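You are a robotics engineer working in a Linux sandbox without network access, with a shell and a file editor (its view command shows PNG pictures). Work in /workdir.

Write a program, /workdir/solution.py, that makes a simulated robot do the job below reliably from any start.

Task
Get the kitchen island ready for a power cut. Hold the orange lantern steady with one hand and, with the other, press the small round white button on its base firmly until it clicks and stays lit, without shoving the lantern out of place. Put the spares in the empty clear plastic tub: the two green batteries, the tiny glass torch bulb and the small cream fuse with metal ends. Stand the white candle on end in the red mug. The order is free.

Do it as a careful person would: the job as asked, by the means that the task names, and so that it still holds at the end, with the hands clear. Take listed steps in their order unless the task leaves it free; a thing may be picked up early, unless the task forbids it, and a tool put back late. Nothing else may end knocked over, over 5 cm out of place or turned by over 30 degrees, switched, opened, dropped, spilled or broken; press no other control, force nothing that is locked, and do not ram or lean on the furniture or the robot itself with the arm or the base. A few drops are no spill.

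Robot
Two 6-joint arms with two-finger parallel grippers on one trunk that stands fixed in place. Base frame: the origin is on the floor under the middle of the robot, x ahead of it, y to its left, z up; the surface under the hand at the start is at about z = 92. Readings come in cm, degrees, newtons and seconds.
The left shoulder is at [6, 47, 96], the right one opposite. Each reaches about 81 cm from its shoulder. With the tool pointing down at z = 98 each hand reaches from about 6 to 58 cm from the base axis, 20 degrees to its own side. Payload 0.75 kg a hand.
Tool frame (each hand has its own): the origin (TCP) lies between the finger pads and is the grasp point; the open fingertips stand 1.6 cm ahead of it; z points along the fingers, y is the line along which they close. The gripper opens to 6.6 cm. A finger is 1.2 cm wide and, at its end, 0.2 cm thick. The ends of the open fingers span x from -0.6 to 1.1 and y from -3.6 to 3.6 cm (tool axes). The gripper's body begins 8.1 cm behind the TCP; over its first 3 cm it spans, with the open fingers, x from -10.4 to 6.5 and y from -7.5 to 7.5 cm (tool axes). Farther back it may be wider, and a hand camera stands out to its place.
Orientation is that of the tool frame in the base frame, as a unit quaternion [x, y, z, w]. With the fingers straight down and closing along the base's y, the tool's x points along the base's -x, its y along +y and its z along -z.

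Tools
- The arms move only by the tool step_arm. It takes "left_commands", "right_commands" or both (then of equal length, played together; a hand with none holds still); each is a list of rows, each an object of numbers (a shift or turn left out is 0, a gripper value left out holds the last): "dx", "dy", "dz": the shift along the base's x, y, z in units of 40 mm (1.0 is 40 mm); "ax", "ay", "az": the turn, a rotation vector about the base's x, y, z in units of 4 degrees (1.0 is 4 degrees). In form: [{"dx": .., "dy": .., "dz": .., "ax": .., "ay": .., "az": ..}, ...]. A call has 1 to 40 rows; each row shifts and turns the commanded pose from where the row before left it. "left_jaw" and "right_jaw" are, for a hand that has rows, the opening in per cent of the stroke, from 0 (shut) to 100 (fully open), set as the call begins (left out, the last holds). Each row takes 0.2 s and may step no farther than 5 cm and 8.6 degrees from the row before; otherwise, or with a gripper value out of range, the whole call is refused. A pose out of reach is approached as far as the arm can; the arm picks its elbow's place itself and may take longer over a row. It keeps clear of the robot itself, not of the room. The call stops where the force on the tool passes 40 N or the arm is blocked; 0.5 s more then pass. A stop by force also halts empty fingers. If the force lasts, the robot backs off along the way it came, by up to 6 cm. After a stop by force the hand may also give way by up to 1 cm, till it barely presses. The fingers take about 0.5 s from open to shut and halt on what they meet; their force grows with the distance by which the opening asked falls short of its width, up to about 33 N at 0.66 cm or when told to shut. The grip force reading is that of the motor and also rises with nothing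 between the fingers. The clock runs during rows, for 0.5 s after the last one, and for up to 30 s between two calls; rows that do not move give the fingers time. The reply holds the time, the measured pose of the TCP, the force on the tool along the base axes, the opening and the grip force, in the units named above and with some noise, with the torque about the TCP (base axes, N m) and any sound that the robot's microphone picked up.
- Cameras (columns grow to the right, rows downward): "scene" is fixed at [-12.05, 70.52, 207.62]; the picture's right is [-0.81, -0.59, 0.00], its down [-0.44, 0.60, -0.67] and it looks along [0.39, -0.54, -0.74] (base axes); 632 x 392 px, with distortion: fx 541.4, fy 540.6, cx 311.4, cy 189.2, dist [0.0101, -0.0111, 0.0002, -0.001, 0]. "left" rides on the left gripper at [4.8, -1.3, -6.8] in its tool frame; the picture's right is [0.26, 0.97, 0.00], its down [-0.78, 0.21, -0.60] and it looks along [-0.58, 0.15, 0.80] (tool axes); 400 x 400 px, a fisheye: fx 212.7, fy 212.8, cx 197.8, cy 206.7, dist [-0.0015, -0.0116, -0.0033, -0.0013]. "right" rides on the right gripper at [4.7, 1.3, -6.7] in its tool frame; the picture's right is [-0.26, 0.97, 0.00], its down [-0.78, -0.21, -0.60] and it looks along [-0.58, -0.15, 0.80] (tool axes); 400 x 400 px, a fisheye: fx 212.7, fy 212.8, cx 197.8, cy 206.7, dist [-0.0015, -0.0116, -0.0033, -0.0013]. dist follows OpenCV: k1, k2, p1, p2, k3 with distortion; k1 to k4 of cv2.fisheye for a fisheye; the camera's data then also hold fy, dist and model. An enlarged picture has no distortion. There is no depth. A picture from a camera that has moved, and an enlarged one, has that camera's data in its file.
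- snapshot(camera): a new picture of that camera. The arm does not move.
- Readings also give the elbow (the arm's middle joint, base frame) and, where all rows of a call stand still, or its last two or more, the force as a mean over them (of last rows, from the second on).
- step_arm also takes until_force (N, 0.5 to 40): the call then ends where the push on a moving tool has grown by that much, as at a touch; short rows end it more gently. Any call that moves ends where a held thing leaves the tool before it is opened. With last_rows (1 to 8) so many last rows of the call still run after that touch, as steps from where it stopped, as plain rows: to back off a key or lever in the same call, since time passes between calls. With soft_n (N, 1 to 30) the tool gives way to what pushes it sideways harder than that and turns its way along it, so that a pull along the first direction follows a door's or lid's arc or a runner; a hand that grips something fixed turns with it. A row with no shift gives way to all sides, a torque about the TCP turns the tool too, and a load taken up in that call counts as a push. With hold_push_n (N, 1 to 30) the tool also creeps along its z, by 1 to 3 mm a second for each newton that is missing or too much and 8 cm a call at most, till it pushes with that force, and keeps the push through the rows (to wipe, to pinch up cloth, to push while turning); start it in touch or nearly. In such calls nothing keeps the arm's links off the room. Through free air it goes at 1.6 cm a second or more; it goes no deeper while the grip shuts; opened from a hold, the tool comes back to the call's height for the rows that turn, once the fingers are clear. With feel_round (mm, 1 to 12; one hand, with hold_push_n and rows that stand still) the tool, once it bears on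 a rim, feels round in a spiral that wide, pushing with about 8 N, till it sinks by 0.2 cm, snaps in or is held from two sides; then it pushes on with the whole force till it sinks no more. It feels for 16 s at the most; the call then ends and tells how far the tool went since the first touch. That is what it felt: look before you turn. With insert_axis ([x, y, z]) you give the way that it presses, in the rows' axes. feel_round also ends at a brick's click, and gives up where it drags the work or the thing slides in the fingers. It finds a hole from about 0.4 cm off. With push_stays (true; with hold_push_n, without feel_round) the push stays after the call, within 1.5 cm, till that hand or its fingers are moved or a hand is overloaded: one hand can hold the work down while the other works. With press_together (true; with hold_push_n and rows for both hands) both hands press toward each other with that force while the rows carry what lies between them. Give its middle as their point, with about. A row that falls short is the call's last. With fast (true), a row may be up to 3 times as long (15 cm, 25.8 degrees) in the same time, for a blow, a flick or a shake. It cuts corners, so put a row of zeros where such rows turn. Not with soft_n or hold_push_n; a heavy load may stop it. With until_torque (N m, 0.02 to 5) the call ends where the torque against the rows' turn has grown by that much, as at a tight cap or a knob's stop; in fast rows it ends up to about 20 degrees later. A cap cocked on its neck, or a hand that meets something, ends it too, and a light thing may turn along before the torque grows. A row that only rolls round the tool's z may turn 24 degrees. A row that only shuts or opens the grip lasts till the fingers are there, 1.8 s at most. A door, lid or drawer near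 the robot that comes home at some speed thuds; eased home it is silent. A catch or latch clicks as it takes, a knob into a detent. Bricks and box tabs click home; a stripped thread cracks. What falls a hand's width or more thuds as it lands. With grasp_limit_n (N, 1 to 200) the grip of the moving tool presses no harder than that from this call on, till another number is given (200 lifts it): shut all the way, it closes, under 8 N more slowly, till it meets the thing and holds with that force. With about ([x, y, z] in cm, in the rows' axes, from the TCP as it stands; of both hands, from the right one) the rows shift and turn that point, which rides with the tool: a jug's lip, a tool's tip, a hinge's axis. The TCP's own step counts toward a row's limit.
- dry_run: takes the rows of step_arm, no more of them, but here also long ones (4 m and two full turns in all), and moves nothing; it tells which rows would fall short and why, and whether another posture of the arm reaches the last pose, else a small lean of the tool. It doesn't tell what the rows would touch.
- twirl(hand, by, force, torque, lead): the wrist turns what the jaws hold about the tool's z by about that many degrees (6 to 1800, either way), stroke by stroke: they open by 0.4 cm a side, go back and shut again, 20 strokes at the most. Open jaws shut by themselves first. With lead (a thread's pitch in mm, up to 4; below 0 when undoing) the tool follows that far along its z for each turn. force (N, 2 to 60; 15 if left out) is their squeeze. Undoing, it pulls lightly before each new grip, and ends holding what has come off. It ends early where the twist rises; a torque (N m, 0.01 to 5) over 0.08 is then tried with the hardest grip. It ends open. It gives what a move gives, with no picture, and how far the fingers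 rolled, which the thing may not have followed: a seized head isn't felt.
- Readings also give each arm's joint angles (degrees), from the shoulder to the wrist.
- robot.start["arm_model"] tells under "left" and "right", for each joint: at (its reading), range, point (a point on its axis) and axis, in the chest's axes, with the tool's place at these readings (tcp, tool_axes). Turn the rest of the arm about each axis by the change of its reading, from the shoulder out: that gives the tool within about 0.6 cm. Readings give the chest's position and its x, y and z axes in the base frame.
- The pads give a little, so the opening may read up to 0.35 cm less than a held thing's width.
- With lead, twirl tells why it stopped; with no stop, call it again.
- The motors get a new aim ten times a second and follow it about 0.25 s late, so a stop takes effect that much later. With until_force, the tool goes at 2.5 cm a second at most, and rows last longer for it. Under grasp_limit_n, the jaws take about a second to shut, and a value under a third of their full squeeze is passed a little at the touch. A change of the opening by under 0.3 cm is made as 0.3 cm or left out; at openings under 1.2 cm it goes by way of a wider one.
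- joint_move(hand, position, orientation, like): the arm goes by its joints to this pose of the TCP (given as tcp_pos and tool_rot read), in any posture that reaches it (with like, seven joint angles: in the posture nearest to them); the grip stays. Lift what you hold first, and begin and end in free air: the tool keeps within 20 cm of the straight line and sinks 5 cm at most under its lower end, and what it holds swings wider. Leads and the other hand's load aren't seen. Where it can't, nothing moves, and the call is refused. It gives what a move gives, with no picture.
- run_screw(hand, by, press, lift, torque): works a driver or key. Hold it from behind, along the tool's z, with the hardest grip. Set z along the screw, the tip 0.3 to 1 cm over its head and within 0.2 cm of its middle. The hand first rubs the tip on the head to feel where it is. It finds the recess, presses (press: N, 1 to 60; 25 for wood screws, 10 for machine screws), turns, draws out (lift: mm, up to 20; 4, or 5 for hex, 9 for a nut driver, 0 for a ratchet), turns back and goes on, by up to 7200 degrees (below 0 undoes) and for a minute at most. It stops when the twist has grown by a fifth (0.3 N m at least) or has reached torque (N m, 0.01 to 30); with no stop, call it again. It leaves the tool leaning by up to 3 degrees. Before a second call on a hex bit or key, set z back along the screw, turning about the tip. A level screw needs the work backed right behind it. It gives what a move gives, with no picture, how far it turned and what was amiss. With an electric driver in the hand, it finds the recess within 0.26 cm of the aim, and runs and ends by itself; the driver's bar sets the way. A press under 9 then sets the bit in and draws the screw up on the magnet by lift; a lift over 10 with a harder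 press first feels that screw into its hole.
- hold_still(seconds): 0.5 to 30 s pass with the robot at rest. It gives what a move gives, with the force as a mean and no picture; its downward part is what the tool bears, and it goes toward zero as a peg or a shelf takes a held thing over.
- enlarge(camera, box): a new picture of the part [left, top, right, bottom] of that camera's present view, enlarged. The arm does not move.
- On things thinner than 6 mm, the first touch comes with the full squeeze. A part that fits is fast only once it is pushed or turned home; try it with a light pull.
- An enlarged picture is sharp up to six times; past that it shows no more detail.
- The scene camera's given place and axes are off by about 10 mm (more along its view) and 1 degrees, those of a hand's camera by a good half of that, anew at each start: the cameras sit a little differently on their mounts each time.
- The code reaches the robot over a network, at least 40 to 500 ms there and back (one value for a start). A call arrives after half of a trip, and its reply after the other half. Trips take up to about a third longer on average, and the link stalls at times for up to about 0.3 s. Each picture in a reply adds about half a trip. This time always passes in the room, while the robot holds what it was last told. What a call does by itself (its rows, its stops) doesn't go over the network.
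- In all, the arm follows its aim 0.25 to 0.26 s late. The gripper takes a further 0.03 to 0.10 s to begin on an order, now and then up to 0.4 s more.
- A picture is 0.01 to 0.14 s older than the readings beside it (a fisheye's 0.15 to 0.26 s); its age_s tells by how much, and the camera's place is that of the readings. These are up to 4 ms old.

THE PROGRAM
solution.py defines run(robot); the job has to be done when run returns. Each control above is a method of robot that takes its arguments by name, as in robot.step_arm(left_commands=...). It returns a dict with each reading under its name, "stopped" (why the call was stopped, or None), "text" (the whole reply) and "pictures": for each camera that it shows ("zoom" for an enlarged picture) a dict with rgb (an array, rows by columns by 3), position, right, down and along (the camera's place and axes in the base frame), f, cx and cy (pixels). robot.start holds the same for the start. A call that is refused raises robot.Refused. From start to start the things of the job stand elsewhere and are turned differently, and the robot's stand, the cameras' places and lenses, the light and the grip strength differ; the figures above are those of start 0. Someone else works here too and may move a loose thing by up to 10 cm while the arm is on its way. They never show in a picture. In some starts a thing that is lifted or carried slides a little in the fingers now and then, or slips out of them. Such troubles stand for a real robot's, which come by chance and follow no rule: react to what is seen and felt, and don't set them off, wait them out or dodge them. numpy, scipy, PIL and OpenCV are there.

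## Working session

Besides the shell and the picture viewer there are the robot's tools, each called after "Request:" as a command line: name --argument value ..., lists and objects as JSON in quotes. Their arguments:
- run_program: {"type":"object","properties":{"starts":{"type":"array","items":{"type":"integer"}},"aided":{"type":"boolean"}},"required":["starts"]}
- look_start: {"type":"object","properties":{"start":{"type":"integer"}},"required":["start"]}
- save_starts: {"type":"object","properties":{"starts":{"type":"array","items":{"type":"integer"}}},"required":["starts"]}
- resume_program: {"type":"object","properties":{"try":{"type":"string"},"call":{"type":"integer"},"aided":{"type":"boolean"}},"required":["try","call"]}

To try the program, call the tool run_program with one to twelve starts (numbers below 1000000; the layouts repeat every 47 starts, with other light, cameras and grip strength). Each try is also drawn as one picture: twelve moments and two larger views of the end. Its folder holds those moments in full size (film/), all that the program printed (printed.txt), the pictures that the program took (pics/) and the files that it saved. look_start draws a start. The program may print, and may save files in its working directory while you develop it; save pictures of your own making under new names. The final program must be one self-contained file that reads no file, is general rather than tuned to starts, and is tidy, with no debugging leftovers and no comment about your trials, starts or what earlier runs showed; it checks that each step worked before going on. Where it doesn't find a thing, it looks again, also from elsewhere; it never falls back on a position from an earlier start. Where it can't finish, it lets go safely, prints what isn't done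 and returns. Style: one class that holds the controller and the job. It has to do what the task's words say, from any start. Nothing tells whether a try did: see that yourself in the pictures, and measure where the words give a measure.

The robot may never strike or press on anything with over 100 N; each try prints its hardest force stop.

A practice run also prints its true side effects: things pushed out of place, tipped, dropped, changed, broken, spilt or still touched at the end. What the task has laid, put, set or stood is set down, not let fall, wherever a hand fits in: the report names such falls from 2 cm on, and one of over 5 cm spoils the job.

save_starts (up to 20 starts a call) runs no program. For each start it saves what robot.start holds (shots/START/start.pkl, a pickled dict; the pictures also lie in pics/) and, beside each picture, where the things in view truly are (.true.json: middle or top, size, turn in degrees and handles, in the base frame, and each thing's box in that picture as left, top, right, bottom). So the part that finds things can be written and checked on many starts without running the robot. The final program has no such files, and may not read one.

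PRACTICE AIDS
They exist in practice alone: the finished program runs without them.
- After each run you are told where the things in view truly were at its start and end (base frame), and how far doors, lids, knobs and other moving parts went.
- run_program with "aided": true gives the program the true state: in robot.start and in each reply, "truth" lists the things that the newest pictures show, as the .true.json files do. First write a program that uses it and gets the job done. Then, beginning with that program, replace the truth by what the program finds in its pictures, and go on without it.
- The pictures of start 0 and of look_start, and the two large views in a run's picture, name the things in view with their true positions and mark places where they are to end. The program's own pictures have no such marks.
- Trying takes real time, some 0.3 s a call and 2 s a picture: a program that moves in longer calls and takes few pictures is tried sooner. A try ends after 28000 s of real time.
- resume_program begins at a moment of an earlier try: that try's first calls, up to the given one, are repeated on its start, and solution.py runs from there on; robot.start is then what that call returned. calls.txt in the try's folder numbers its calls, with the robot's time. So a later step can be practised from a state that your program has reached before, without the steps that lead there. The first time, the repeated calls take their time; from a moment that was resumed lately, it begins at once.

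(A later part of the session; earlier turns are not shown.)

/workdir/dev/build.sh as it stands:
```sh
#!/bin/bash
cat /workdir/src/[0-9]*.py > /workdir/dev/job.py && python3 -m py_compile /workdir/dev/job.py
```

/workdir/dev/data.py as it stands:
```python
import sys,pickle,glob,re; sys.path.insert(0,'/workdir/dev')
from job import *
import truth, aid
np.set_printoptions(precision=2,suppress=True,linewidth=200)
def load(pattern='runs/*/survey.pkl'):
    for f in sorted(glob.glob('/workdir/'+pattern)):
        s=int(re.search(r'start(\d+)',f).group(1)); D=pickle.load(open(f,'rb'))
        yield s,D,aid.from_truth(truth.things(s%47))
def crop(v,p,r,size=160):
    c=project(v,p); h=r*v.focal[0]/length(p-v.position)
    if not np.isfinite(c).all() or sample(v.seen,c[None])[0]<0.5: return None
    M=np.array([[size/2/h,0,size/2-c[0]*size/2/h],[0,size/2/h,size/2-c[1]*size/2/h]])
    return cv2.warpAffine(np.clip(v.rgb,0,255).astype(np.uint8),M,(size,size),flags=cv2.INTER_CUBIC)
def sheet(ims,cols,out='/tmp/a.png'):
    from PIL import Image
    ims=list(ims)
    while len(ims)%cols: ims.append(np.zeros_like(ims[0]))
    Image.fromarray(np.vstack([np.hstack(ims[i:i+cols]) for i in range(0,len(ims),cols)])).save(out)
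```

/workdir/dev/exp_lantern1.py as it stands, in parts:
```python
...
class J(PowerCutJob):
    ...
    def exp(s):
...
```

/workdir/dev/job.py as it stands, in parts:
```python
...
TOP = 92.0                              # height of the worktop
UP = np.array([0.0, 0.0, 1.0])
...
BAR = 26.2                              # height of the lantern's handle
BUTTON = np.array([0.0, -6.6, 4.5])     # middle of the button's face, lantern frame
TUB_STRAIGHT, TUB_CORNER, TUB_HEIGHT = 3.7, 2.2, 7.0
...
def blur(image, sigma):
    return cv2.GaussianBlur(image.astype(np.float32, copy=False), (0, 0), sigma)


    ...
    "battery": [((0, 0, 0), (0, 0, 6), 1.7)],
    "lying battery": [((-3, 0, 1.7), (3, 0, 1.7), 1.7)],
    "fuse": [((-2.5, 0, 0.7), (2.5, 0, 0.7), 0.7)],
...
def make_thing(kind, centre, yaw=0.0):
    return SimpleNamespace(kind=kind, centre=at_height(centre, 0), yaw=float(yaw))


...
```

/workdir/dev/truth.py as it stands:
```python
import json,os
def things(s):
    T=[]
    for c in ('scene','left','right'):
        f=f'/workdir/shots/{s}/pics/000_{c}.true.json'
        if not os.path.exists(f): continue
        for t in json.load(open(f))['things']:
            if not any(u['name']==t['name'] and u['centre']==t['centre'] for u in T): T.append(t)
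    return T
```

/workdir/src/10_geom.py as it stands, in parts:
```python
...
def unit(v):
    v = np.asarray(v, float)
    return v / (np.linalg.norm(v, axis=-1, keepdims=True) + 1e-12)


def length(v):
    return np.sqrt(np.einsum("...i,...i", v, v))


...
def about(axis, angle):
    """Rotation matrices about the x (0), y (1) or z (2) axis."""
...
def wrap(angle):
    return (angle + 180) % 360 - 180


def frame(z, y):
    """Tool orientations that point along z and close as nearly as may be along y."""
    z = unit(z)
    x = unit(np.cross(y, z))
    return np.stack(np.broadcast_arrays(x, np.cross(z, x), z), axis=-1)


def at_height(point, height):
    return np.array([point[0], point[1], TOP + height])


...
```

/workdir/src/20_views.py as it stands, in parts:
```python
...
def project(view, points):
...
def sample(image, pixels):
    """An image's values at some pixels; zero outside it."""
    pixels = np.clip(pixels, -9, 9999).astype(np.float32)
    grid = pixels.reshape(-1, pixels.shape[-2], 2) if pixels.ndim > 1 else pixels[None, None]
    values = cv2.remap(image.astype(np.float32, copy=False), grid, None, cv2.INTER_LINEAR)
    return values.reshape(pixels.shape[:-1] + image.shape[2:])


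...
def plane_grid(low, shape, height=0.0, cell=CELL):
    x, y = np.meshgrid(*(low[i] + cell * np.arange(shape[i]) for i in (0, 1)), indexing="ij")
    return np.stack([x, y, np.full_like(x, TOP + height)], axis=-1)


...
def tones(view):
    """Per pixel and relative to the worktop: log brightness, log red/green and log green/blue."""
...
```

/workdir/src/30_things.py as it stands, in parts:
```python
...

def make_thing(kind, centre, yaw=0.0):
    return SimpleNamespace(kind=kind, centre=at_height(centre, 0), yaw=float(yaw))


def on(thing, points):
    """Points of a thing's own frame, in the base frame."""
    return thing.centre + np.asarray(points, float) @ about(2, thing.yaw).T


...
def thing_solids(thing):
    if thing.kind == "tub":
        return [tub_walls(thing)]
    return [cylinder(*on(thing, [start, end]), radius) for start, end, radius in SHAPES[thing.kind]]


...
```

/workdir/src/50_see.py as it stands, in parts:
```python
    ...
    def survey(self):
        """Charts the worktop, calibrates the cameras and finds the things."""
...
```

View /tmp/a.png

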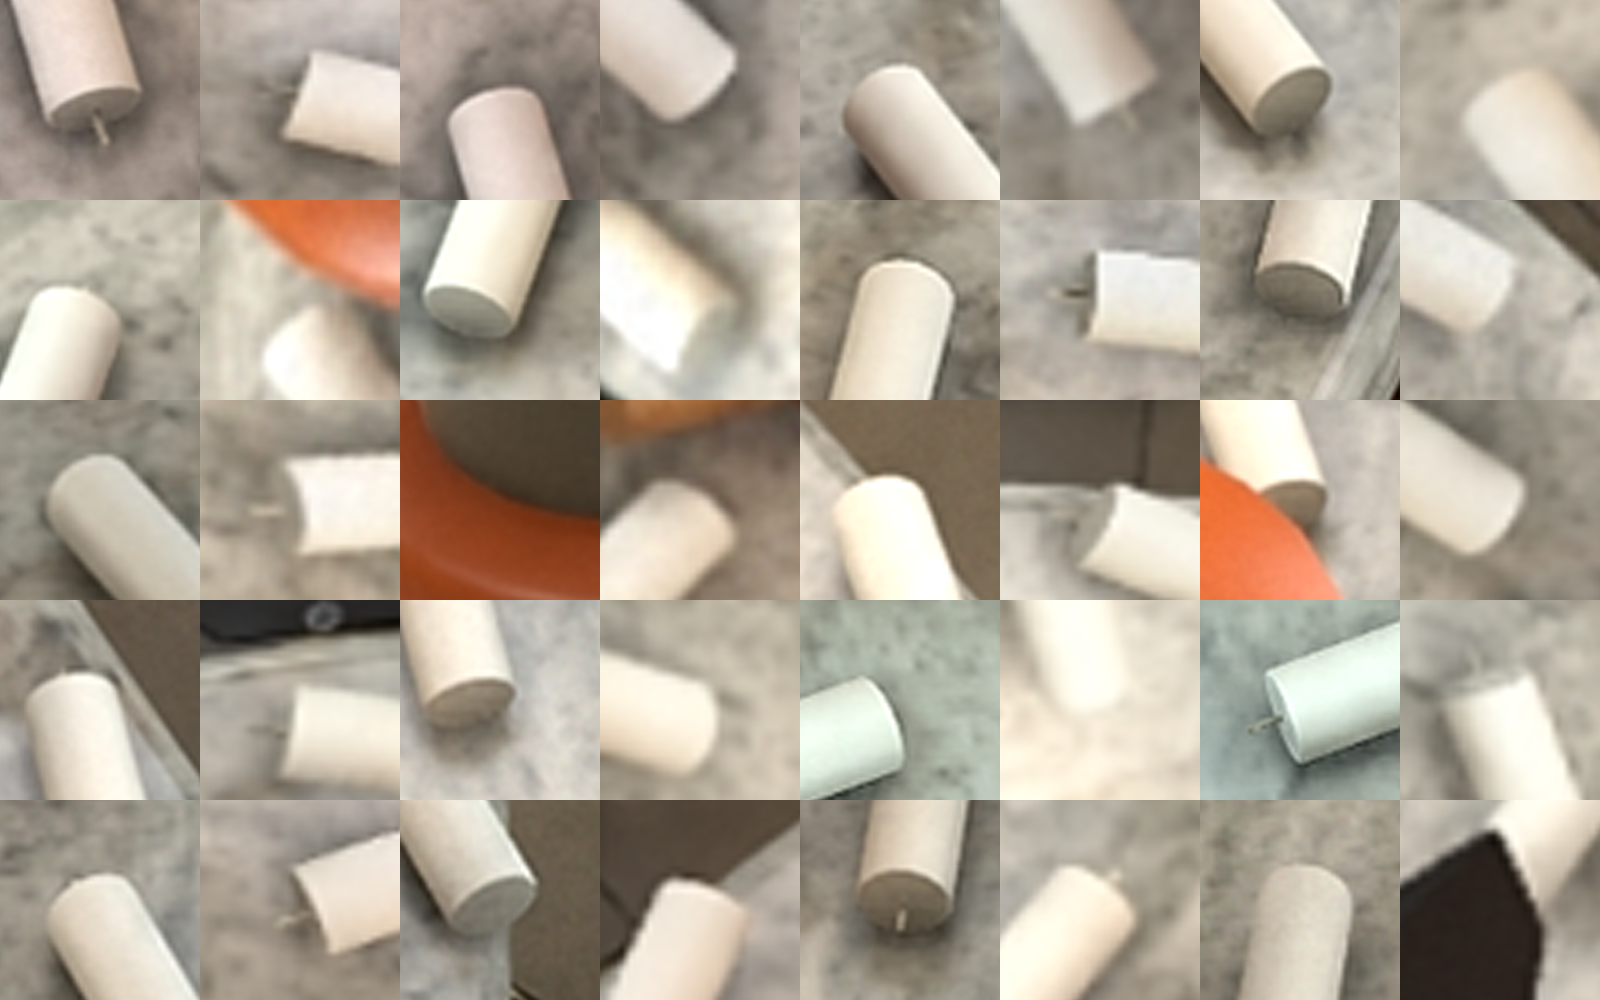

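```bash
cd /workdir; cat > src/35_find.py <<'E'


# ---------------------------------------------------------- finding things

def ramp(value, low, high):
    return np.clip((value - low) / (high - low), 0, 1)


# How much a pixel has of each colour, from its log brightness, red/green and green/blue.
COLOURS = {
    "orange": lambda level, red, yellow: ramp(red, 0.25, 0.5) * ramp(yellow, 0.15, 0.35) * ramp(level, -1.9, -1.3),
    "red": lambda level, red, yellow: ramp(red, 0.15, 0.55) * ramp(yellow - 0.2 * red, 0.12, -0.08),
    "green": lambda level, red, yellow: ramp(red, -0.12, -0.4),
    "black": lambda level, red, yellow: ramp(level, -0.6, -1.5) * ramp(np.hypot(red, yellow), 0.7, 0.3),
    "brass": lambda level, red, yellow: ramp(yellow - 0.4 * level, 0.15, 0.6) * ramp(red, 0.65, 0.45) * ramp(red, -0.25, -0.05),
    "cream": lambda level, red, yellow: ramp(yellow, 0.0, 0.16) * ramp(level, -0.35, -0.05) * ramp(red, 0.35, 0.2),
    "white": lambda level, red, yellow: 3 * ramp(level, -0.15, 0.7) * ramp(np.hypot(red, yellow), 0.35, 0.2),
    "pale": lambda level, red, yellow: ramp(red, 0.5, 0.25) * ramp(level, -1.5, -1.0),
    "haze": lambda level, red, yellow: 2.5 * ramp(red + yellow, 0.08, -0.17) * ramp(np.hypot(red, yellow), 0.4, 0.25)
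    * ramp(level, -0.9, -0.6),
}

# How each kind looks, as cylinders (colour, weight, from, to, radius) in its own frame.
LOOKS = {
    "lantern": [("orange", 3, (0, 0, 19.4), (0, 0, 20.4), 5.3), ("orange", 3, (0, 0, 0.2), (0, 0, 10.6), 5.95),
                ("black", 1, (-3, 0, BAR), (3, 0, BAR), 0.5), ("black", 0.5, (-4.1, 0, 21), (-4.1, 0, 25.4), 0.5),
                ("black", 0.5, (4.1, 0, 21), (4.1, 0, 25.4), 0.5), ("orange", 1, (8.2, 0, 3.3), (10.7, 0, 3.3), 1.0),
                ("pale", 1, (0, -6, 4.5), BUTTON, 0.95)],
    "mug": [("red", 4, (0, 0, 0.3), (0, 0, 9), 3.85), ("red", 0.5, (4.4, 0, 7.5), (6.8, 0, 7.5), 0.55),
            ("red", 0.5, (7.2, 0, 3), (7.2, 0, 7), 0.5)],
    "tub": [("haze", 1, (0, 0, 0.3), (0, 0, TUB_HEIGHT), TUB_CORNER - 0.15)],
    "battery": [("green", 3, (0, 0, 0), (0, 0, 5.9), 1.68), ("pale", 0.5, (0, 0, 5.9), (0, 0, 6.1), 0.45)],
    "lying battery": [("green", 1, (-2.95, 0, 1.7), (2.95, 0, 1.7), 1.68)],
    "fuse": [("brass", 1, (1.4, 0, 0.7), (2.5, 0, 0.7), 0.68), ("brass", 1, (-2.5, 0, 0.7), (-1.4, 0, 0.7), 0.68),
             ("cream", 1.5, (-1.4, 0, 0.7), (1.4, 0, 0.7), 0.7)],
    "bulb": [("brass", 1.5, (-1.4, 0, 0.45), (-0.2, 0, 0.45), 0.46), ("white", 1, (0, 0, 0.6), (1.15, 0, 0.6), 0.52)],
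    "candle": [("white", 1, (-8, 0, 1.05), (8, 0, 1.05), 1.03)],
}


def colour_map(view, colour):
    """Per pixel: how much it has of a colour, and whether it shows the room."""
    if colour not in view.cues:
        view.cues[colour] = np.dstack([COLOURS[colour](*np.moveaxis(tones(view), -1, 0)), view.seen]).astype(np.float32)
    return view.cues[colour]


def silhouette(start, end, radius, eyes, straight):
    """Points on a cylinder's outline as each eye sees it, the ways out of it there, and their shares of it.

    With straight, the cylinder is widened to a box with round corners.
    """
    axis, middle, size = unit(end - start), (start + end) / 2, length(end - start)
    along = ((eyes - middle) @ axis)[:, None, None]
    aside = (eyes - middle)[:, None] - along * axis
    front = unit(aside)
    side = np.cross(axis, front)
    half = np.arccos(np.minimum((radius + straight) / length(aside)[..., None], 1))
    arc = np.linspace(-1, 1, 25 if straight else 13)[1::2, None]
    count = int(np.clip(size / radius, 2, 6))
    pieces = []
    for sign in (-1, 1):
        faces = sign * along > size / 2
        span = np.where(faces, np.pi - half, half)
        angle = np.pi * faces + span * arc
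        spokes = np.cos(angle) * front + np.sin(angle) * side
        pieces.append((sign * size / 2 * axis, spokes, np.cross(axis, spokes) * (radius + straight) * 2 * span / len(arc)))
        spokes = np.repeat(np.cos(half) * front + sign * np.sin(half) * side, count, axis=1)
        pieces.append((np.linspace(-size / 2, size / 2, 2 * count + 1)[1::2, None] * axis, spokes,
                       np.broadcast_to(axis * size / count * (half > 0), spokes.shape)))
    offsets = np.hstack([shift + radius * spokes + straight * np.clip(2 * spokes, -1, 1) for shift, spokes, _ in pieces])
    across = np.cross(np.hstack([piece[2] for piece in pieces]), unit(middle + offsets - eyes[:, None]))
    shares = length(across)
    return (middle + offsets, unit(across) * np.sign(np.sum(across * offsets, axis=-1, keepdims=True)),
            shares / shares.sum(1, keepdims=True))


def contrast(view, part, origins, facings, slack, straight=0.0):
    """For poses of a part: its colour's contrast across its outline, and how much of that the view shows."""
    colour, _, start, end, radius = part
    eyes = np.einsum("ni,nij->nj", view.position - origins, facings)
    points, outward, shares = silhouette(np.array(start, float), np.array(end, float), radius, eyes, straight)
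    pixel = length(eyes - start)[:, None, None] / view.focal[0]
    step = np.minimum(np.maximum(slack, 1.5 * pixel), 0.8 * (radius + straight))
    inner, outer = (sample(colour_map(view, colour), project(view, origins[:, None] + ends @ np.swapaxes(facings, 1, 2)))
                    for ends in (points - step * outward, points + np.maximum(step, slack) * outward))
    shown = shares * inner[..., 1] * outer[..., 1] * np.minimum(0.3 * (radius + straight) / pixel[..., 0], 1)
    return np.sum(shown * np.clip(inner[..., 0] - outer[..., 0], -1, 1), axis=1), shown.sum(1)


def likeness(kind, views, poses, slack):
    """How well a kind of thing at some poses (x, y, yaw) fits the views, from 0 to 1."""
    origins, facings = np.c_[poses[:, :2], np.full(len(poses), TOP)], about(2, poses[:, 2])
    score = 0
    for part in LOOKS[kind]:
        fits, shown = np.array([contrast(view, part, origins, facings, slack, TUB_STRAIGHT * (kind == "tub"))
                                for view in views]).swapaxes(0, 1)
        trust = 0.3 + np.clip(fits / (shown + 0.05), 0, 1)
        score += part[1] * np.sum(trust * fits, axis=0) / np.maximum(np.sum(trust * shown, axis=0), 0.6)
    return score / sum(part[1] for part in LOOKS[kind])


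def size_of(kind):
    """The radius of a kind's main part, and how far its parts stand out from its middle."""
    if kind == "tub":
        return TUB_STRAIGHT, TUB_STRAIGHT + TUB_CORNER
    return LOOKS[kind][0][4], max(length(np.array(end[:2], float)) for part in LOOKS[kind] for end in part[2:4]) + 0.5


def showing(views, point):
    """Those views that have a point in their picture."""
    return [view for view in views if (point - view.position) @ view.axes[:, 2] > 0
            and (np.abs(project(view, point) / view.seen.shape[::-1] - 0.5) < 0.55).all()]


def settle(kind, views, pose, spread, random):
    """Refines a pose by drawing poses round the best ones so far. Gives the pose and its likeness."""
    radius, extent = size_of(kind)
    views = showing(views, at_height(pose, LOOKS[kind][0][3][2] / 2))
    if not views:
        return pose, 0.0
    finest = min(0.2 * radius, 0.3)
    for share in (1, 0.7, 0.45, 0.3, 0.2):
        poses = pose + share * spread * random.normal(size=(120, 3)) * [1, 1, 57 / extent]
        scores = likeness(kind, views, poses, max(0.6 * share * spread, finest))
        weights = np.exp(40 * (scores - scores.max()))
        pose = weights @ poses / weights.sum()
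    return pose, float(likeness(kind, views, pose[None], 1.5 * finest)[0])


def candidates(kind, views, low, high, free, random, count=4):
    """The likeliest things of a kind in a part of the worktop, best first; free tells which spots to try."""
    colour, _, start, end, _ = LOOKS[kind][0]
    radius, extent = size_of(kind)
    cell, core = min(0.7 * radius, 1.2), (np.array(start) + end) / 2
    spots = plane_grid(low, ((high - low) / cell).astype(int) + 1, core[2], cell).reshape(-1, 3)
    spots = spots[free(spots)]
    if not len(spots) or not views:
        return []
    values = np.array([sample(colour_map(view, colour), project(view, spots[:, None]))[:, 0] for view in views])
    strength = np.sum(values[..., 0] * values[..., 1], axis=0) / (values[..., 1].sum(0) + 0.5)
    yaws = np.linspace(0, 360, int(np.clip(4 * extent / cell, 1, 36)), endpoint=False)
    spots = spots[np.argsort(-strength)[:min(8000 // len(yaws), 500)]]
    poses = np.dstack([(spots[:, None] - about(2, yaws) @ core)[..., :2], np.tile(yaws, (len(spots), 1))]).reshape(-1, 3)
    scores, found = likeness(kind, views, poses, 0.8 * cell), []
    for _ in range(count):
        first = poses[scores.argmax()]
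        pose, score = settle(kind, views, first, 0.7 * cell, random)
        scores[length((poses - first)[:, :2]) < 1.5 * radius + 0.3 * extent] = -1
        found.append(make_thing(kind, pose, pose[2]))
        found[-1].score = score
    return sorted(found, key=lambda thing: -thing.score)
E
python3 - <<'E'
import re
p='/workdir/src/20_views.py'; s=open(p).read()
s=s.replace("""    pixels = np.clip(pixels, -9, 9999).astype(np.float32)
    grid = pixels.reshape(-1, pixels.shape[-2], 2) if pixels.ndim > 1 else pixels[None, None]
    values = cv2.remap(image.astype(np.float32, copy=False), grid, None, cv2.INTER_LINEAR)
    return values.reshape(pixels.shape[:-1] + image.shape[2:])""","""    count = pixels.size // 2
    grid = np.resize(np.clip(pixels, -9, 9999).astype(np.float32), (count // 256 + 1, 256, 2))
    values = cv2.remap(image.astype(np.float32, copy=False), grid, None, cv2.INTER_LINEAR)
    return values.reshape((-1,) + image.shape[2:])[:count].reshape(pixels.shape[:-1] + image.shape[2:])""")
open(p,'w').write(s)
p='/workdir/src/35_find.py'; s=open(p).read()
s=s.replace("project(view, spots[:, None]))[:, 0]","project(view, spots))")
open(p,'w').write(s)
E
dev/build.sh; cat > dev/evalfind.py <<'E'
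import sys,time; sys.path.insert(0,'/workdir/dev')
from data import *
kinds=sys.argv[1].split(','); mode=sys.argv[2] if len(sys.argv)>2 else 'all'
rnd=np.random.default_rng(0)
for s,D,T in load(sys.argv[3] if len(sys.argv)>3 else 'runs/*/survey.pkl'):
    views={'all':D['views'],'scene':D['views'][:1],'hand':D['views'][1:]}[mode]; e=max(D['edge'],29)
    for k in kinds:
        t0=time.time(); C=candidates(k,views,np.array([e-1,-62]),np.array([e+31,62]),lambda p:np.ones(len(p),bool),rnd); out=''
        for c in C:
            tt=[t for t in T if t.kind==k and length(t.centre-c.centre)<2]
            if tt:
                per={'tub':90,'fuse':180,'candle':180,'bulb':360}.get(k,360); dy=(c.yaw-tt[0].yaw+per/2)%per-per/2
                out+=f' OK {c.score:.2f} ({(c.centre-tt[0].centre)[0]:4.1f},{(c.centre-tt[0].centre)[1]:4.1f},{dy:4.0f})'
            else:
                near=min(T,key=lambda t:length(t.centre-c.centre)); out+=f' | {c.score:.2f} '+(near.kind[:4] if length(near.centre-c.centre)<7 else f'@{c.centre[0]-e:.0f},{c.centre[1]:.0f}')
        print(f'{s:2d} {k:8s} {time.time()-t0:.1f}s',out)
E
python3 dev/evalfind.py lantern,mug,tub,battery,fuse,bulb,candle | sort -k2,2 -s
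```

```text
 2 battery  0.4s  OK 0.57 (-0.3,-0.3,  14) OK 0.57 (-0.3,-0.3,   3) OK 0.55 (-0.4,-0.5,-136) | 0.14 batt
 1 battery  0.4s  OK 0.54 ( 0.0, 0.3, 125) OK 0.43 ( 0.3, 0.4, 171) | 0.18 batt | 0.14 batt
10 battery  0.6s  OK 0.54 (-0.2,-0.8, -70) OK 0.53 (-0.3,-0.7, 108) OK 0.48 (-0.3,-0.2,  70) | 0.15 batt
25 battery  0.4s  OK 0.54 ( 0.1,-0.2, 137) OK 0.52 ( 0.2,-0.2, -46) OK 0.21 (-0.1, 1.8, -80) | 0.09 batt
15 battery  0.2s  OK 0.46 ( 0.1,-0.3, -62) OK 0.44 ( 0.1,-0.3, 160) | 0.21 batt | 0.09 @-1,53
20 battery  0.3s  OK 0.46 ( 0.4, 0.2, 178) OK 0.37 ( 0.4, 0.3, -66) | 0.26 batt | 0.19 batt
28 battery  0.4s  OK 0.44 ( 0.6, 0.0, 151) OK 0.37 ( 0.8,-0.1, 122) | 0.18 batt | 0.05 @6,32
18 battery  0.3s  OK 0.57 (-0.2,-0.6,-153) OK 0.57 (-0.1,-0.6, -65) | 0.13 batt | 0.11 batt
 5 battery  0.3s  OK 0.62 (-0.2, 0.3, -96) OK 0.51 (-0.2, 0.4,-134) | 0.18 batt | 0.14 batt
11 battery  0.3s  OK 0.50 (-0.1, 0.4,-147) OK 0.46 (-0.2, 0.4, -78) OK 0.18 (-0.5,-1.8, 180) | 0.07 @0,-46
 2 bulb     1.1s  | 0.47 fuse | 0.42 fuse | 0.39 fuse | 0.31 cand
 1 bulb     0.8s  | 0.57 fuse | 0.50 fuse | 0.43 fuse | 0.41 fuse
10 bulb     1.3s  | 0.61 fuse | 0.55 fuse | 0.54 fuse | 0.35 fuse
25 bulb     0.8s  | 0.28 @-0,-56 | 0.27 @-0,-55 | 0.26 @-1,-33 | 0.23 @30,39
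15 bulb     0.5s  OK 0.62 ( 0.1,-0.4, 179) | 0.46 fuse | 0.45 fuse | 0.31 fuse
20 bulb     1.0s  OK 0.67 ( 0.3,-0.0,-180) OK 0.50 ( 1.7,-0.7,  -0) | 0.48 fuse | 0.41 fuse
28 bulb     1.1s  | 0.58 fuse | 0.44 fuse | 0.34 fuse | 0.33 @29,50
18 bulb     1.0s  OK 0.76 (-0.2,-0.4, 178) OK 0.57 (-1.6, 0.5,   5) | 0.42 fuse | 0.42 fuse
 5 bulb     1.0s  | 0.59 fuse | 0.57 fuse | 0.54 fuse | 0.41 fuse
11 bulb     1.1s  OK 0.68 (-0.1, 0.0,-177) OK 0.50 ( 1.4, 0.6,  -2) | 0.47 fuse | 0.43 fuse
 2 candle   0.8s  OK 0.92 (-0.2,-0.2,   0) | 0.72 cand | 0.50 @2,-13 | 0.38 @2,-8
 1 candle   0.6s  OK 0.88 ( 0.4,-1.1,   1) | 0.68 cand | 0.68 cand | 0.30 @2,11
10 candle   0.8s  | 0.64 cand | 0.58 cand | 0.46 cand | 0.45 @6,-10
25 candle   0.6s  OK 0.91 (-0.0,-0.3,  -0) | 0.71 cand | 0.66 cand | 0.37 @4,-29
15 candle   0.4s  OK 0.82 ( 0.1,-0.4,  -0) | 0.60 cand | 0.30 @16,52 | 0.21 @21,34
20 candle   0.6s  OK 0.88 ( 0.4,-0.0,   0) | 0.70 cand | 0.69 cand | 0.32 @1,-27
28 candle   0.8s  OK 0.89 ( 0.5,-0.5,  -0) | 0.71 cand | 0.64 cand | 0.42 @2,4
18 candle   0.7s  OK 0.78 (-0.5,-0.3,  -0) | 0.61 cand | 0.48 bulb | 0.48 @3,-17
 5 candle   0.8s  OK 0.89 ( 0.5,-0.6,   1) | 0.75 cand | 0.72 cand | 0.59 cand
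11 candle   0.8s  OK 0.87 (-0.1, 0.2,  -0) | 0.74 cand | 0.62 cand | 0.55 @4,-19
 2 fuse     1.7s  OK 0.52 (-0.3,-0.5,  -1) | 0.22 @32,40 | 0.19 fuse | 0.17 @30,55
 1 fuse     1.3s  OK 0.61 ( 0.1, 0.2,   0) | 0.21 fuse | 0.21 @31,58 | 0.20 fuse
10 fuse     1.7s  OK 0.52 (-0.3,-0.6,  -0) | 0.19 @33,36 | 0.16 @31,33 | 0.16 @32,47
25 fuse     1.6s  OK 0.49 ( 0.2,-0.2,   1) | 0.22 @31,40 | 0.22 fuse | 0.19 @30,54
15 fuse     0.8s  OK 0.51 ( 0.1,-0.3,  -0) | 0.16 @-0,43 | 0.15 @0,49 | 0.15 @0,46
20 fuse     1.4s  OK 0.51 ( 0.3, 0.0,   1) | 0.30 @30,63 | 0.25 @31,55 | 0.22 @31,52
28 fuse     1.7s  OK 0.51 ( 0.6,-0.1,   0) | 0.23 fuse | 0.20 fuse | 0.19 @31,52
18 fuse     1.6s  OK 0.50 (-0.1,-0.5,  -0) | 0.18 @2,4 | 0.18 @2,2 | 0.17 bulb
 5 fuse     1.6s  OK 0.57 (-0.1, 0.2,   0) | 0.23 fuse | 0.22 fuse | 0.19 fuse
11 fuse     1.8s  OK 0.53 (-0.1, 0.3,   0) | 0.26 @9,-62 | 0.21 @32,56 | 0.19 @31,58
 2 lantern  4.7s  OK 0.58 (-0.3,-0.5,   0) | 0.10 cand | 0.09 batt | 0.05 @11,18
 1 lantern  3.3s  OK 0.49 ( 0.3, 0.3,  -7) | 0.23 tub | 0.06 @13,13 | 0.04 @3,60
10 lantern  3.8s  OK 0.50 (-0.6,-0.8,-180) | 0.09 batt | 0.09 @16,-26 | 0.07 @20,46
25 lantern  4.3s  OK 0.58 (-0.0,-0.2,   1) | 0.11 @11,5 | 0.09 cand | 0.06 tub
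15 lantern  2.3s  OK 0.42 ( 0.2, 0.1, 152) | 0.18 tub | 0.11 @-2,13 | 0.09 cand
20 lantern  3.8s  | 0.09 @22,16 | nan @nan,nan OK 0.47 ( 0.4, 0.1,   0) | 0.06 cand
28 lantern  4.3s  OK 0.61 ( 0.6,-0.4,  -0) | 0.13 @21,1 | 0.11 @1,0 | 0.09 @14,-23
18 lantern  3.9s  OK 0.62 (-0.4,-0.6,  -0) | 0.08 cand | 0.03 batt | 0.02 @7,-20
 5 lantern  4.3s  OK 0.49 ( 0.0, 0.4,   2) | 0.08 @13,-4 | 0.03 @13,19 | 0.03 @29,-13
11 lantern  4.6s  OK 0.64 (-0.1, 0.3,  -1) | 0.17 @19,13 | 0.06 @2,60 | 0.05 @30,-15
 2 mug      2.0s  OK 0.51 (-0.0,-0.0,  -2) | 0.02 @0,-17 | 0.02 lant | 0.01 @-1,22
 1 mug      1.6s  OK 0.40 ( 0.7,-0.1,  -2) | 0.24 @21,-16 | 0.18 @17,-33 | 0.01 @16,-9
10 mug      2.7s  OK 0.55 (-0.5,-0.5,  -1) | 0.16 @25,-38 | 0.14 @20,-49 | 0.03 lant
25 mug      1.5s  OK 0.47 ( 0.1,-0.4,  -1) | 0.12 @15,-49 | 0.07 @21,-43 | 0.01 @-1,-39
15 mug      1.1s  OK 0.46 ( 0.1,-0.3,  -0) | 0.14 @29,-32 | 0.12 @18,-44 | 0.08 @12,-37
20 mug      1.7s  OK 0.47 ( 0.7, 0.1,  -3) | 0.12 @23,-9 | 0.12 mug | -0.01 fuse
28 mug      1.8s  OK 0.55 ( 0.8,-0.5,  -0) | 0.14 @12,-41 | 0.06 @13,-25 | 0.00 fuse
18 mug      1.6s  OK 0.48 (-0.5,-0.3,  -1) | 0.14 @21,-56 | 0.10 @27,-47 | 0.05 @15,-39
 5 mug      1.8s  OK 0.57 ( 0.3, 0.2,   1) | 0.08 mug | 0.04 @30,9 | 0.01 @17,-4
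11 mug      1.9s  OK 0.43 ( 0.3,-0.0,   4) | 0.12 @22,-41 | 0.06 @30,-33 | 0.04 @19,-21
 2 tub      0.9s  OK 0.66 ( 0.0,-0.2,   2) | 0.33 @6,-49 | 0.27 @3,-39 | 0.21 @6,-30
 1 tub      0.7s  OK 0.71 ( 0.6,-0.1,   1) | 0.28 glas | 0.27 cand | 0.20 @29,20
10 tub      0.9s  OK 0.56 (-0.1,-0.2,   0) | 0.25 @8,-50 | 0.18 cand | 0.17 @7,-34
25 tub      0.8s  OK 0.69 ( 0.6,-0.8,  -0) | 0.29 @5,-62 | 0.24 @5,-48 | 0.22 @5,-26
15 tub      0.5s  OK 0.59 ( 0.5,-0.4,   2) | 0.23 @28,15 | 0.23 @30,42 | 0.19 @9,46
20 tub      0.8s  OK 0.55 ( 0.8,-0.4,   3) | 0.22 @6,-25 | 0.18 bulb | 0.15 @6,-7
28 tub      0.9s  OK 0.62 ( 1.2,-0.4,   3) | 0.25 @6,-21 | 0.19 @4,-38 | 0.18 cand
18 tub      0.9s  OK 0.61 ( 0.2,-0.8,  -0) | 0.27 @8,-24 | 0.24 @8,-41 | 0.18 @8,-55
 5 tub      0.9s  OK 0.63 ( 0.3, 0.0,   0) | 0.32 @4,-26 | 0.29 @3,-32 | 0.23 @7,-0
11 tub      0.9s  OK 0.61 ( 0.3, 0.1,  -2) | 0.24 @6,-30 | 0.24 @7,52 | 0.19 @6,-60/workdir/dev/job.py:645: RuntimeWarning: invalid value encountered in divide
  shares / shares.sum(1, keepdims=True))
```

```bash
cd /workdir; python3 - <<'E'
p='/workdir/src/35_find.py'; s=open(p).read()
s=s.replace("shares / shares.sum(1, keepdims=True))","shares / (shares.sum(1, keepdims=True) + 1e-9))")
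a=s.index("def candidates(")
s=s[:a]+'''def candidates(kind, views, low, high, free, random, count=3):
    """The likeliest things of a kind in a part of the worktop, best first; free tells which spots to try."""
    colour, _, start, end, _ = LOOKS[kind][0]
    radius, extent = size_of(kind)
    cell, core = min(0.7 * radius, 1.2), (np.array(start) + end) / 2
    spots = plane_grid(low, ((high - low) / cell).astype(int) + 1, core[2], cell)
    values = np.array([sample(colour_map(view, colour), project(view, spots)) for view in views])
    amount = np.sum(values[..., 0] * values[..., 1], axis=0) / (values[..., 1].sum(0) + 0.5)
    strength = (blur(amount, 0.4 * radius / cell) - 0.8 * blur(amount, 2 * radius / cell))[free(spots)]
    yaws = np.linspace(0, 360, int(np.clip(4 * extent / cell, 1, 24)), endpoint=False)
    spots = spots[free(spots)][np.argsort(-strength)[:int(2500 * cell ** -1.5 / len(yaws))]]

    def turned(cores, angles):
        return np.dstack([(cores[:, None] - about(2, angles) @ core)[..., :2], np.tile(angles, (len(cores), 1))]).reshape(-1, 3)

    poses, found = turned(spots, yaws), []
    scores = likeness(kind, views, poses, 0.8 * cell) if len(poses) else np.zeros(1)
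    while len(found) < count and scores.max() > 0.08:
        pose, score = settle(kind, views, poses[scores.argmax()], 0.7 * cell, random)
        scores[length((poses - poses[scores.argmax()])[:, :2]) < 1.5 * radius + 0.3 * extent] = 0
        others = turned(on(make_thing(kind, pose, pose[2]), [core]), pose[2] + np.arange(0, 360, 7.5))
        rival = likeness(kind, views, others, 0.5 * cell).argmax()
        if 1 < rival < len(others) - 1:
            pose, score = max((pose, score), settle(kind, views, others[rival], 0.3 * cell, random), key=lambda fit: fit[1])
        found.append(make_thing(kind, pose, wrap(pose[2]), score))
    return sorted(found, key=lambda thing: -thing.score)
'''
open(p,'w').write(s)
p='/workdir/src/30_things.py'; s=open(p).read()
s=s.replace("""def make_thing(kind, centre, yaw=0.0):
    return SimpleNamespace(kind=kind, centre=at_height(centre, 0), yaw=float(yaw))""","""def make_thing(kind, centre, yaw=0.0, score=0.0):
    return SimpleNamespace(kind=kind, centre=at_height(centre, 0), yaw=float(yaw), score=score)""")
open(p,'w').write(s)
p='/workdir/dev/evalfind.py'; s=open(p).read()
s=s.replace("lambda p:np.ones(len(p),bool)","lambda p:np.all([np.ones(p.shape[:-1],bool)]+[x(p)>0.5 for t in T if t.kind!=k and k=='bulb' and t.kind=='fuse' for x in thing_solids(t)],axis=0)")
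open(p,'w').write(s)
E
dev/build.sh; (python3 dev/evalfind.py lantern,bulb,candle,battery | sort -k2,2 -s > /tmp/o1 &  python3 dev/evalfind.py lantern,mug,tub,bulb,candle,fuse scene | sort -k2,2 -s >/tmp/o2; wait); cat /tmp/o1; echo; cat /tmp/o2
```

```text
 2 battery  0.6s  OK 0.57 (-0.3,-0.3,-108) OK 0.55 (-0.4,-0.5, 179) | 0.13 batt
 1 battery  0.4s  OK 0.54 ( 0.0, 0.3, 129) OK 0.43 ( 0.3, 0.4,-158) | 0.18 batt
10 battery  0.7s  OK 0.55 (-0.2,-0.8, -13) OK 0.52 (-0.3,-0.6, -71) OK 0.52 (-0.3,-0.6,  81)
25 battery  0.8s  OK 0.54 ( 0.1,-0.2, 120) OK 0.52 ( 0.2,-0.2, -64) | 0.14 batt
15 battery  0.4s  OK 0.46 ( 0.1,-0.3, -41) OK 0.44 ( 0.1,-0.3, 157) | 0.21 batt
20 battery  0.6s  OK 0.46 ( 0.4, 0.2,  75) OK 0.37 ( 0.4, 0.3,  35) | 0.26 batt
28 battery  0.7s  OK 0.45 ( 0.6, 0.0, 144) OK 0.37 ( 0.8,-0.1, -23) | 0.09 batt
18 battery  0.5s  OK 0.57 (-0.2,-0.6, 134) OK 0.57 (-0.1,-0.5, -93) | 0.13 batt
 5 battery  0.6s  OK 0.62 (-0.2, 0.3,  59) OK 0.51 (-0.2, 0.3,-121) | 0.18 batt
11 battery  0.6s  OK 0.49 (-0.2, 0.4, 139) OK 0.46 (-0.2, 0.3,  69) | 0.07 @0,-46
 2 bulb     2.5s  OK 0.72 (-0.2,-0.3,-178) OK 0.72 (-0.2,-0.3,-178) | 0.29 cand
 1 bulb     1.4s  | 0.45 @19,9 | 0.33 mug | 0.32 mug
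10 bulb     2.1s  OK 0.63 (-0.4,-0.5, 178) OK 0.63 (-0.4,-0.5, 177) | 0.38 fuse
25 bulb     1.7s  | 0.28 @-0,-55 | 0.27 @0,-33 | 0.27 @0,-39
15 bulb     1.1s  OK 0.61 ( 0.1,-0.4, 180) OK 0.61 ( 0.1,-0.4, 178) OK 0.61 ( 0.1,-0.3, 177)
20 bulb     1.8s  OK 0.67 ( 0.3,-0.0,-179) OK 0.67 ( 0.2,-0.1,-178) OK 0.33 (-1.1, 0.0,  26)
28 bulb     1.7s  OK 0.61 ( 0.7,-0.3,-174) OK 0.61 ( 0.7,-0.3,-174) | 0.53 fuse
18 bulb     1.8s  OK 0.76 (-0.3,-0.4, 178) OK 0.76 (-0.2,-0.4, 178) | 0.30 bulb
 5 bulb     2.1s  OK 0.64 ( 0.0, 0.2,-177) OK 0.64 ( 0.0, 0.2,-176) OK 0.64 (-0.0, 0.2,-175)
11 bulb     1.6s  OK 0.68 (-0.1, 0.1,-177) OK 0.68 (-0.1, 0.0,-174) | 0.39 @7,-61
 2 candle   0.5s  OK 0.93 (-0.2,-0.1,   0) | 0.73 cand | 0.50 @2,-13
 1 candle   0.4s  OK 0.87 ( 0.4,-1.2,   0) | 0.69 cand | 0.61 @9,-7
10 candle   0.5s  | 0.65 cand | 0.59 cand | 0.47 @6,-10
25 candle   0.5s  OK 0.90 ( 0.0,-0.5,  -0) | 0.77 cand | 0.61 cand
15 candle   0.3s  OK 0.82 ( 0.1,-0.4,   0) | 0.64 cand | 0.61 cand
20 candle   0.5s  OK 0.88 ( 0.4,-0.0,   0) | 0.68 cand | 0.60 cand
28 candle   0.6s  OK 0.90 ( 0.5,-0.3,  -0) | 0.74 cand | 0.71 cand
18 candle   0.6s  OK 0.78 (-0.5,-0.3,  -1) | 0.61 cand | 0.47 bulb
 5 candle   0.5s  OK 0.89 ( 0.5,-0.6,   1) | 0.75 cand | 0.70 cand
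11 candle   0.5s  OK 0.87 (-0.1, 0.2,  -0) | 0.76 cand | 0.63 cand
 2 lantern  1.9s  OK 0.58 (-0.4,-0.6,-180) | 0.11 cand
 1 lantern  1.2s  OK 0.54 ( 0.4, 0.2,   3) | 0.24 tub
10 lantern  1.6s  OK 0.53 (-0.5,-0.8,  -2) | 0.11 @18,-27
25 lantern  1.5s  OK 0.58 (-0.0,-0.2,   1) | 0.12 @11,5
15 lantern  0.9s  OK 0.59 ( 0.2, 0.0,   2) | 0.18 tub
20 lantern  1.5s  OK 0.47 ( 0.4, 0.1,  -1) | 0.09 @22,16
28 lantern  1.6s  OK 0.60 ( 0.6,-0.4,  -1) | 0.12 @20,1
18 lantern  1.6s  OK 0.62 (-0.5,-0.6,   0) | 0.08 cand
 5 lantern  1.3s  OK 0.48 ( 0.0, 0.5,   4)
11 lantern  1.9s  OK 0.63 (-0.1, 0.3,  -1) | 0.18 @19,13

 2 bulb     0.4s  OK 0.74 (-0.1,-0.2,-178) OK 0.74 (-0.2,-0.2,-178) | 0.39 @25,-1
 1 bulb     0.2s  | 0.42 mug | 0.28 @30,55 | 0.28 @30,55
10 bulb     0.2s  OK 0.67 (-0.4,-0.5, 174) OK 0.66 (-0.5,-0.5, 175) | 0.37 @14,14
25 bulb     0.2s  OK 0.71 ( 0.1,-0.5, 179) | 0.48 @26,-33 | 0.39 @27,-33
15 bulb     0.2s  OK 0.53 ( 0.1,-0.3, 178) OK 0.48 (-0.1,-0.7,-167) OK 0.36 ( 1.0,-0.5, 132)
20 bulb     0.3s  OK 0.59 ( 0.3,-0.0,-179) OK 0.59 ( 0.2,-0.2,-168) | 0.37 @21,-27
28 bulb     0.2s  OK 0.46 ( 0.5,-0.4, 178) | 0.42 cand | 0.37 mug
18 bulb     0.2s  OK 0.84 (-0.3,-0.4, 177) OK 0.84 (-0.3,-0.4, 179) | 0.49 @2,-54
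 5 bulb     0.2s  OK 0.73 (-0.0, 0.2,-177) OK 0.73 (-0.0, 0.2,-177) | 0.43 batt
11 bulb     0.2s  OK 0.62 (-0.2,-0.0,-177) | 0.53 @30,-33 | 0.51 @31,-31
 2 candle   0.2s  OK 0.93 (-0.2,-0.2,   0) | 0.70 cand | 0.62 @2,-13
 1 candle   0.1s  OK 0.69 ( 0.3,-1.3,   1) | 0.56 cand | 0.35 @3,10
10 candle   0.1s  | 0.78 cand | 0.78 cand | 0.45 @3,-51
25 candle   0.1s  OK 0.90 ( 0.2,-1.4,  -0) | 0.68 cand | 0.63 cand
15 candle   0.1s  | 0.66 @7,-31 | 0.62 cand | 0.44 @2,50
20 candle   0.1s  OK 0.85 ( 0.1,-1.0,   0) | 0.66 cand | 0.36 @2,-1
28 candle   0.1s  OK 0.91 ( 0.2,-1.2,  -0) | 0.61 cand | 0.44 @2,1
18 candle   0.1s  OK 0.99 (-0.5,-0.3,  -1) | 0.75 cand | 0.65 @3,-18
 5 candle   0.1s  OK 0.91 ( 0.4,-0.6,   1) | 0.72 cand | 0.71 cand
11 candle   0.1s  OK 0.88 (-0.2, 0.1,  -0) | 0.73 cand | 0.49 @2,12
 2 fuse     0.3s  OK 0.56 (-0.3,-0.5,  -1) | 0.22 @-0,39 | 0.20 @31,56
 1 fuse     0.2s  OK 0.55 ( 0.1, 0.2,   1) | 0.26 mug | 0.24 mug
10 fuse     0.2s  OK 0.47 (-0.3,-0.6,   1) | 0.24 @13,13 | 0.22 @30,49
25 fuse     0.2s  OK 0.54 ( 0.2,-0.2,   0) | 0.20 @-1,-56 | 0.17 @30,42
15 fuse     0.2s  OK 0.50 ( 0.2,-0.3,  -1) OK 0.50 ( 0.2,-0.2,  -1) | 0.22 fuse
20 fuse     0.2s  OK 0.43 ( 0.3, 0.0,   2) | 0.25 @14,-7 | 0.21 bulb
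28 fuse     0.2s  OK 0.50 ( 0.5,-0.2,   3) OK 0.50 ( 0.7,-0.1,  -2) | 0.18 @20,-28
18 fuse     0.3s  OK 0.47 (-0.1,-0.4,  -1) | 0.19 @2,5 | 0.16 @2,2
 5 fuse     0.2s  OK 0.64 (-0.1, 0.2,  -0) | 0.26 @24,-4 | 0.20 @2,3
11 fuse     0.2s  OK 0.46 (-0.1, 0.3,  -0) | 0.22 @30,-40 | 0.18 @22,-39
 2 lantern  0.4s  OK 0.56 (-0.3,-0.5,-179) | 0.13 cand
 1 lantern  0.2s  OK 0.52 ( 0.3, 0.2,  -2) | 0.25 tub
10 lantern  0.4s  OK 0.54 (-0.5,-0.8,  -1) | 0.15 @18,-26
25 lantern  0.3s  OK 0.62 (-0.0,-0.1,  -0) | 0.18 @11,5
15 lantern  0.3s  OK 0.56 ( 0.1,-0.1, 180) | 0.14 tub
20 lantern  0.3s  OK 0.48 ( 0.6, 0.1,-178) | 0.08 @22,16
28 lantern  0.3s  OK 0.58 ( 0.7,-0.2,  -1) | 0.12 @22,1
18 lantern  0.2s  OK 0.59 (-0.4,-0.8,  -1) | 0.08 cand
 5 lantern  0.2s  OK 0.53 (-0.0, 0.4,  -1) | 0.08 @12,20
11 lantern  0.3s  OK 0.70 (-0.1, 0.3,  -1) | 0.23 @19,13
 2 mug      0.1s  | 0.43 mug
 1 mug      0.1s  | 0.31 @17,-33 | 0.16 mug | 0.06 mug
10 mug      0.1s  OK 0.47 (-0.5,-0.5,  -2)
25 mug      0.1s  OK 0.55 (-0.1,-0.5,   1) | 0.20 @15,-50
15 mug      0.1s  OK 0.47 ( 0.1,-0.4,   2) | 0.13 @18,-44 | 0.11 @22,-27
20 mug      0.1s  OK 0.46 ( 0.4,-0.1,   1)
28 mug      0.1s  OK 0.54 ( 0.8,-0.7,   3)
18 mug      0.1s  OK 0.53 (-0.4,-0.2,   0)
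 5 mug      0.1s  OK 0.56 ( 0.5, 0.2,  -2) | 0.31 @15,-36
11 mug      0.1s  | 0.34 mug
 2 tub      0.1s  OK 0.77 (-0.0,-0.1,   3) | 0.21 @16,6 | 0.14 @29,17
 1 tub      0.1s  OK 0.40 ( 0.2,-0.4,   1) | 0.21 batt | 0.08 tub
10 tub      0.1s  | 0.40 tub | 0.36 @8,-49 | 0.16 @7,-40
25 tub      0.1s  OK 0.84 ( 0.6,-0.8,   0) | 0.35 glas | 0.26 @29,10
15 tub      0.1s  OK 0.42 (-0.5,-0.4,   3) | 0.17 batt | 0.14 @30,41
20 tub      0.1s  OK 0.51 ( 0.1,-0.7,  -0) | 0.35 cand | 0.32 bulb
28 tub      0.1s  OK 0.33 ( 0.5,-0.8,   1) | 0.32 batt | 0.13 @6,-25
18 tub      0.1s  OK 0.84 (-0.2,-0.0,   0) | 0.14 @29,16 | 0.08 @22,3
 5 tub      0.1s  OK 0.92 ( 0.3,-0.2,  -0) | 0.34 @8,2 | 0.27 @5,9
11 tub      0.1s  OK 0.76 ( 0.1,-0.2,  -1) | 0.41 @7,52 | 0.15 @31,20
```

```bash
cd /workdir; cat > /tmp/t.py <<'E'
import sys; sys.path.insert(0,'/workdir/dev')
from data import *
rnd=np.random.default_rng(0); ims=[]
def draw(v,t,im):
    for part in LOOKS[t.kind]:
        eye=(v.position-t.centre)@about(2,t.yaw)
        P,_,sh=silhouette(np.array(part[2],float),np.array(part[3],float),part[4],eye[None],TUB_STRAIGHT*(t.kind=='tub'))
        for p in project(v,on(t,P[0]))[sh[0]>0]: cv2.circle(im,tuple(np.round(p*16).astype(int).tolist()),12,(0,255,255),-1,cv2.LINE_AA,4)
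for s,D,T in load():
    t=[t for t in T if t.kind=='lantern'][0]
    p,sc=settle('lantern',D['views'],np.r_[t.centre[:2],t.yaw],0.5,rnd); L=make_thing('lantern',p,p[2])
    o=np.array([L.centre]*2); F=about(2,np.array([p[2],p[2]+180]))
    print(s,[ (np.round([contrast(v,part,o,F,0.3)[0][i] for v in D['views']],1)) for part in LOOKS['lantern'][-2:] for i in (0,1)])
    if s in (2,20,15):
        c=[]
        for v in D['views']:
            im=np.clip(v.rgb,0,255).astype(np.uint8); draw(v,L,im)
            x=crop(SimpleNamespace(**{**vars(v),'rgb':im}),L.centre+11*UP,17,380)
            if x is not None: c.append(x)
        ims+=(c+[np.zeros((380,380,3),np.uint8)]*5)[:5]
sheet(ims,5)
E
python3 /tmp/t.py
```

```text
2 [array([-0.1,  0. ,  0. , -0. ,  0. , -0.1,  0. ,  0. , -0.1]), array([-0.1,  0. ,  0. ,  0. ,  0. ,  0. ,  0. , -0.1,  0. ]), array([ 0.2,  0. ,  0. ,  0. ,  0. ,  0. ,  0. ,  0.3, -0.2]), array([0.4, 0. , 0. , 0. , 0. , 0. , 0. , 0.4, 0.4])]
1 [array([-0.1,  0. ,  0. ,  0. , -0.2, -0.1,  0. ]), array([-0.,  0.,  0., -0.,  0.,  0., -0.]), array([0.4, 0. , 0. , 0. , 1. , 0. , 0.3]), array([-0.1,  0. ,  0. ,  0. , -0. ,  0. ,  0. ])]
10 [array([ 0.1,  0. ,  0. ,  0. ,  0. , -0. ,  0.2,  0. ]), array([ 0. ,  0. ,  0. ,  0. , -0. ,  0. ,  0.2,  0. ]), array([0.7, 0. , 0. , 0. , 0. , 0.5, 0.1, 0.1]), array([ 0.2,  0. ,  0. ,  0. ,  0. ,  0. ,  0.2, -0.1])]
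25 [array([0. , 0. , 0. , 0. , 0. , 0. , 0.1, 0.2]), array([ 0.,  0.,  0.,  0.,  0.,  0., -0.,  0.]), array([ 1. ,  0. ,  0. ,  0. ,  0. ,  0.9, -0.1,  0.3]), array([0.1, 0. , 0. , 0. , 0. , 0. , 0.2, 0.2])]
15 [array([-0. ,  0. ,  0.1,  0. ,  0.1]), array([ 0.,  0.,  0.,  0., -0.]), array([0.4, 0. , 0.6, 0. , 0. ]), array([ 0.4,  0. , -0. ,  0.1,  0.3])]
20 [array([-0.2,  0. ,  0. ,  0. ,  0.1,  0. , -0.1, -0. ]), array([ 0. ,  0. ,  0. ,  0. ,  0. ,  0. , -0.1, -0. ]), array([ 0.1,  0. ,  0. ,  0.4,  0.5,  0. ,  0.3, -0. ]), array([-0.1,  0. ,  0. ,  0. ,  0. ,  0.4,  0. , -0.1])]
28 [array([ 0.2,  0.1, -0. ,  0. ,  0. ,  0.1,  0. , -0. ,  0.1]), array([ 0. ,  0. ,  0. ,  0. ,  0. , -0.1,  0. , -0. ,  0. ]), array([ 1. ,  0. ,  0. ,  0. ,  0. ,  1. ,  0. ,  0. , -0.1]), array([ 0. ,  0. ,  0. ,  0. ,  0. ,  0. ,  0. , -0.1,  0.3])]
18 [array([ 0.3,  0. ,  0. ,  0. ,  0. , -0.1,  0. ,  0. ]), array([-0.3,  0. ,  0. , -0. , -0.2,  0. ,  0.1, -0.2]), array([0.3, 0. , 0. , 0. , 0. , 0.9, 0.3, 0.8]), array([ 0.4,  0. ,  0. ,  0. , -0. ,  0. ,  0.4,  0. ])]
5 [array([ 0.3,  0. ,  0. ,  0. ,  0. ,  0. , -0. , -0.2,  0.2]), array([ 0. ,  0. ,  0. , -0. ,  0. ,  0. ,  0. ,  0. , -0.3]), array([0.4, 0. , 0. , 0. , 0.3, 0.2, 0. , 0.3, 0.3]), array([-0.3,  0. ,  0. , -0.3, -0.2,  0. ,  0. ,  0. , -0. ])]
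11 [array([ 0.2,  0. ,  0. ,  0. ,  0.1,  0.2,  0. , -0. ,  0. ]), array([ 0. ,  0. ,  0. ,  0. ,  0. ,  0. ,  0. , -0.1,  0. ]), array([ 1. ,  0. ,  0. ,  0. ,  0. ,  0.6,  0. ,  0. , -0.2]), array([ 0.1,  0. ,  0. ,  0. ,  0. ,  0. ,  0. , -0. ,  0.1])]
```

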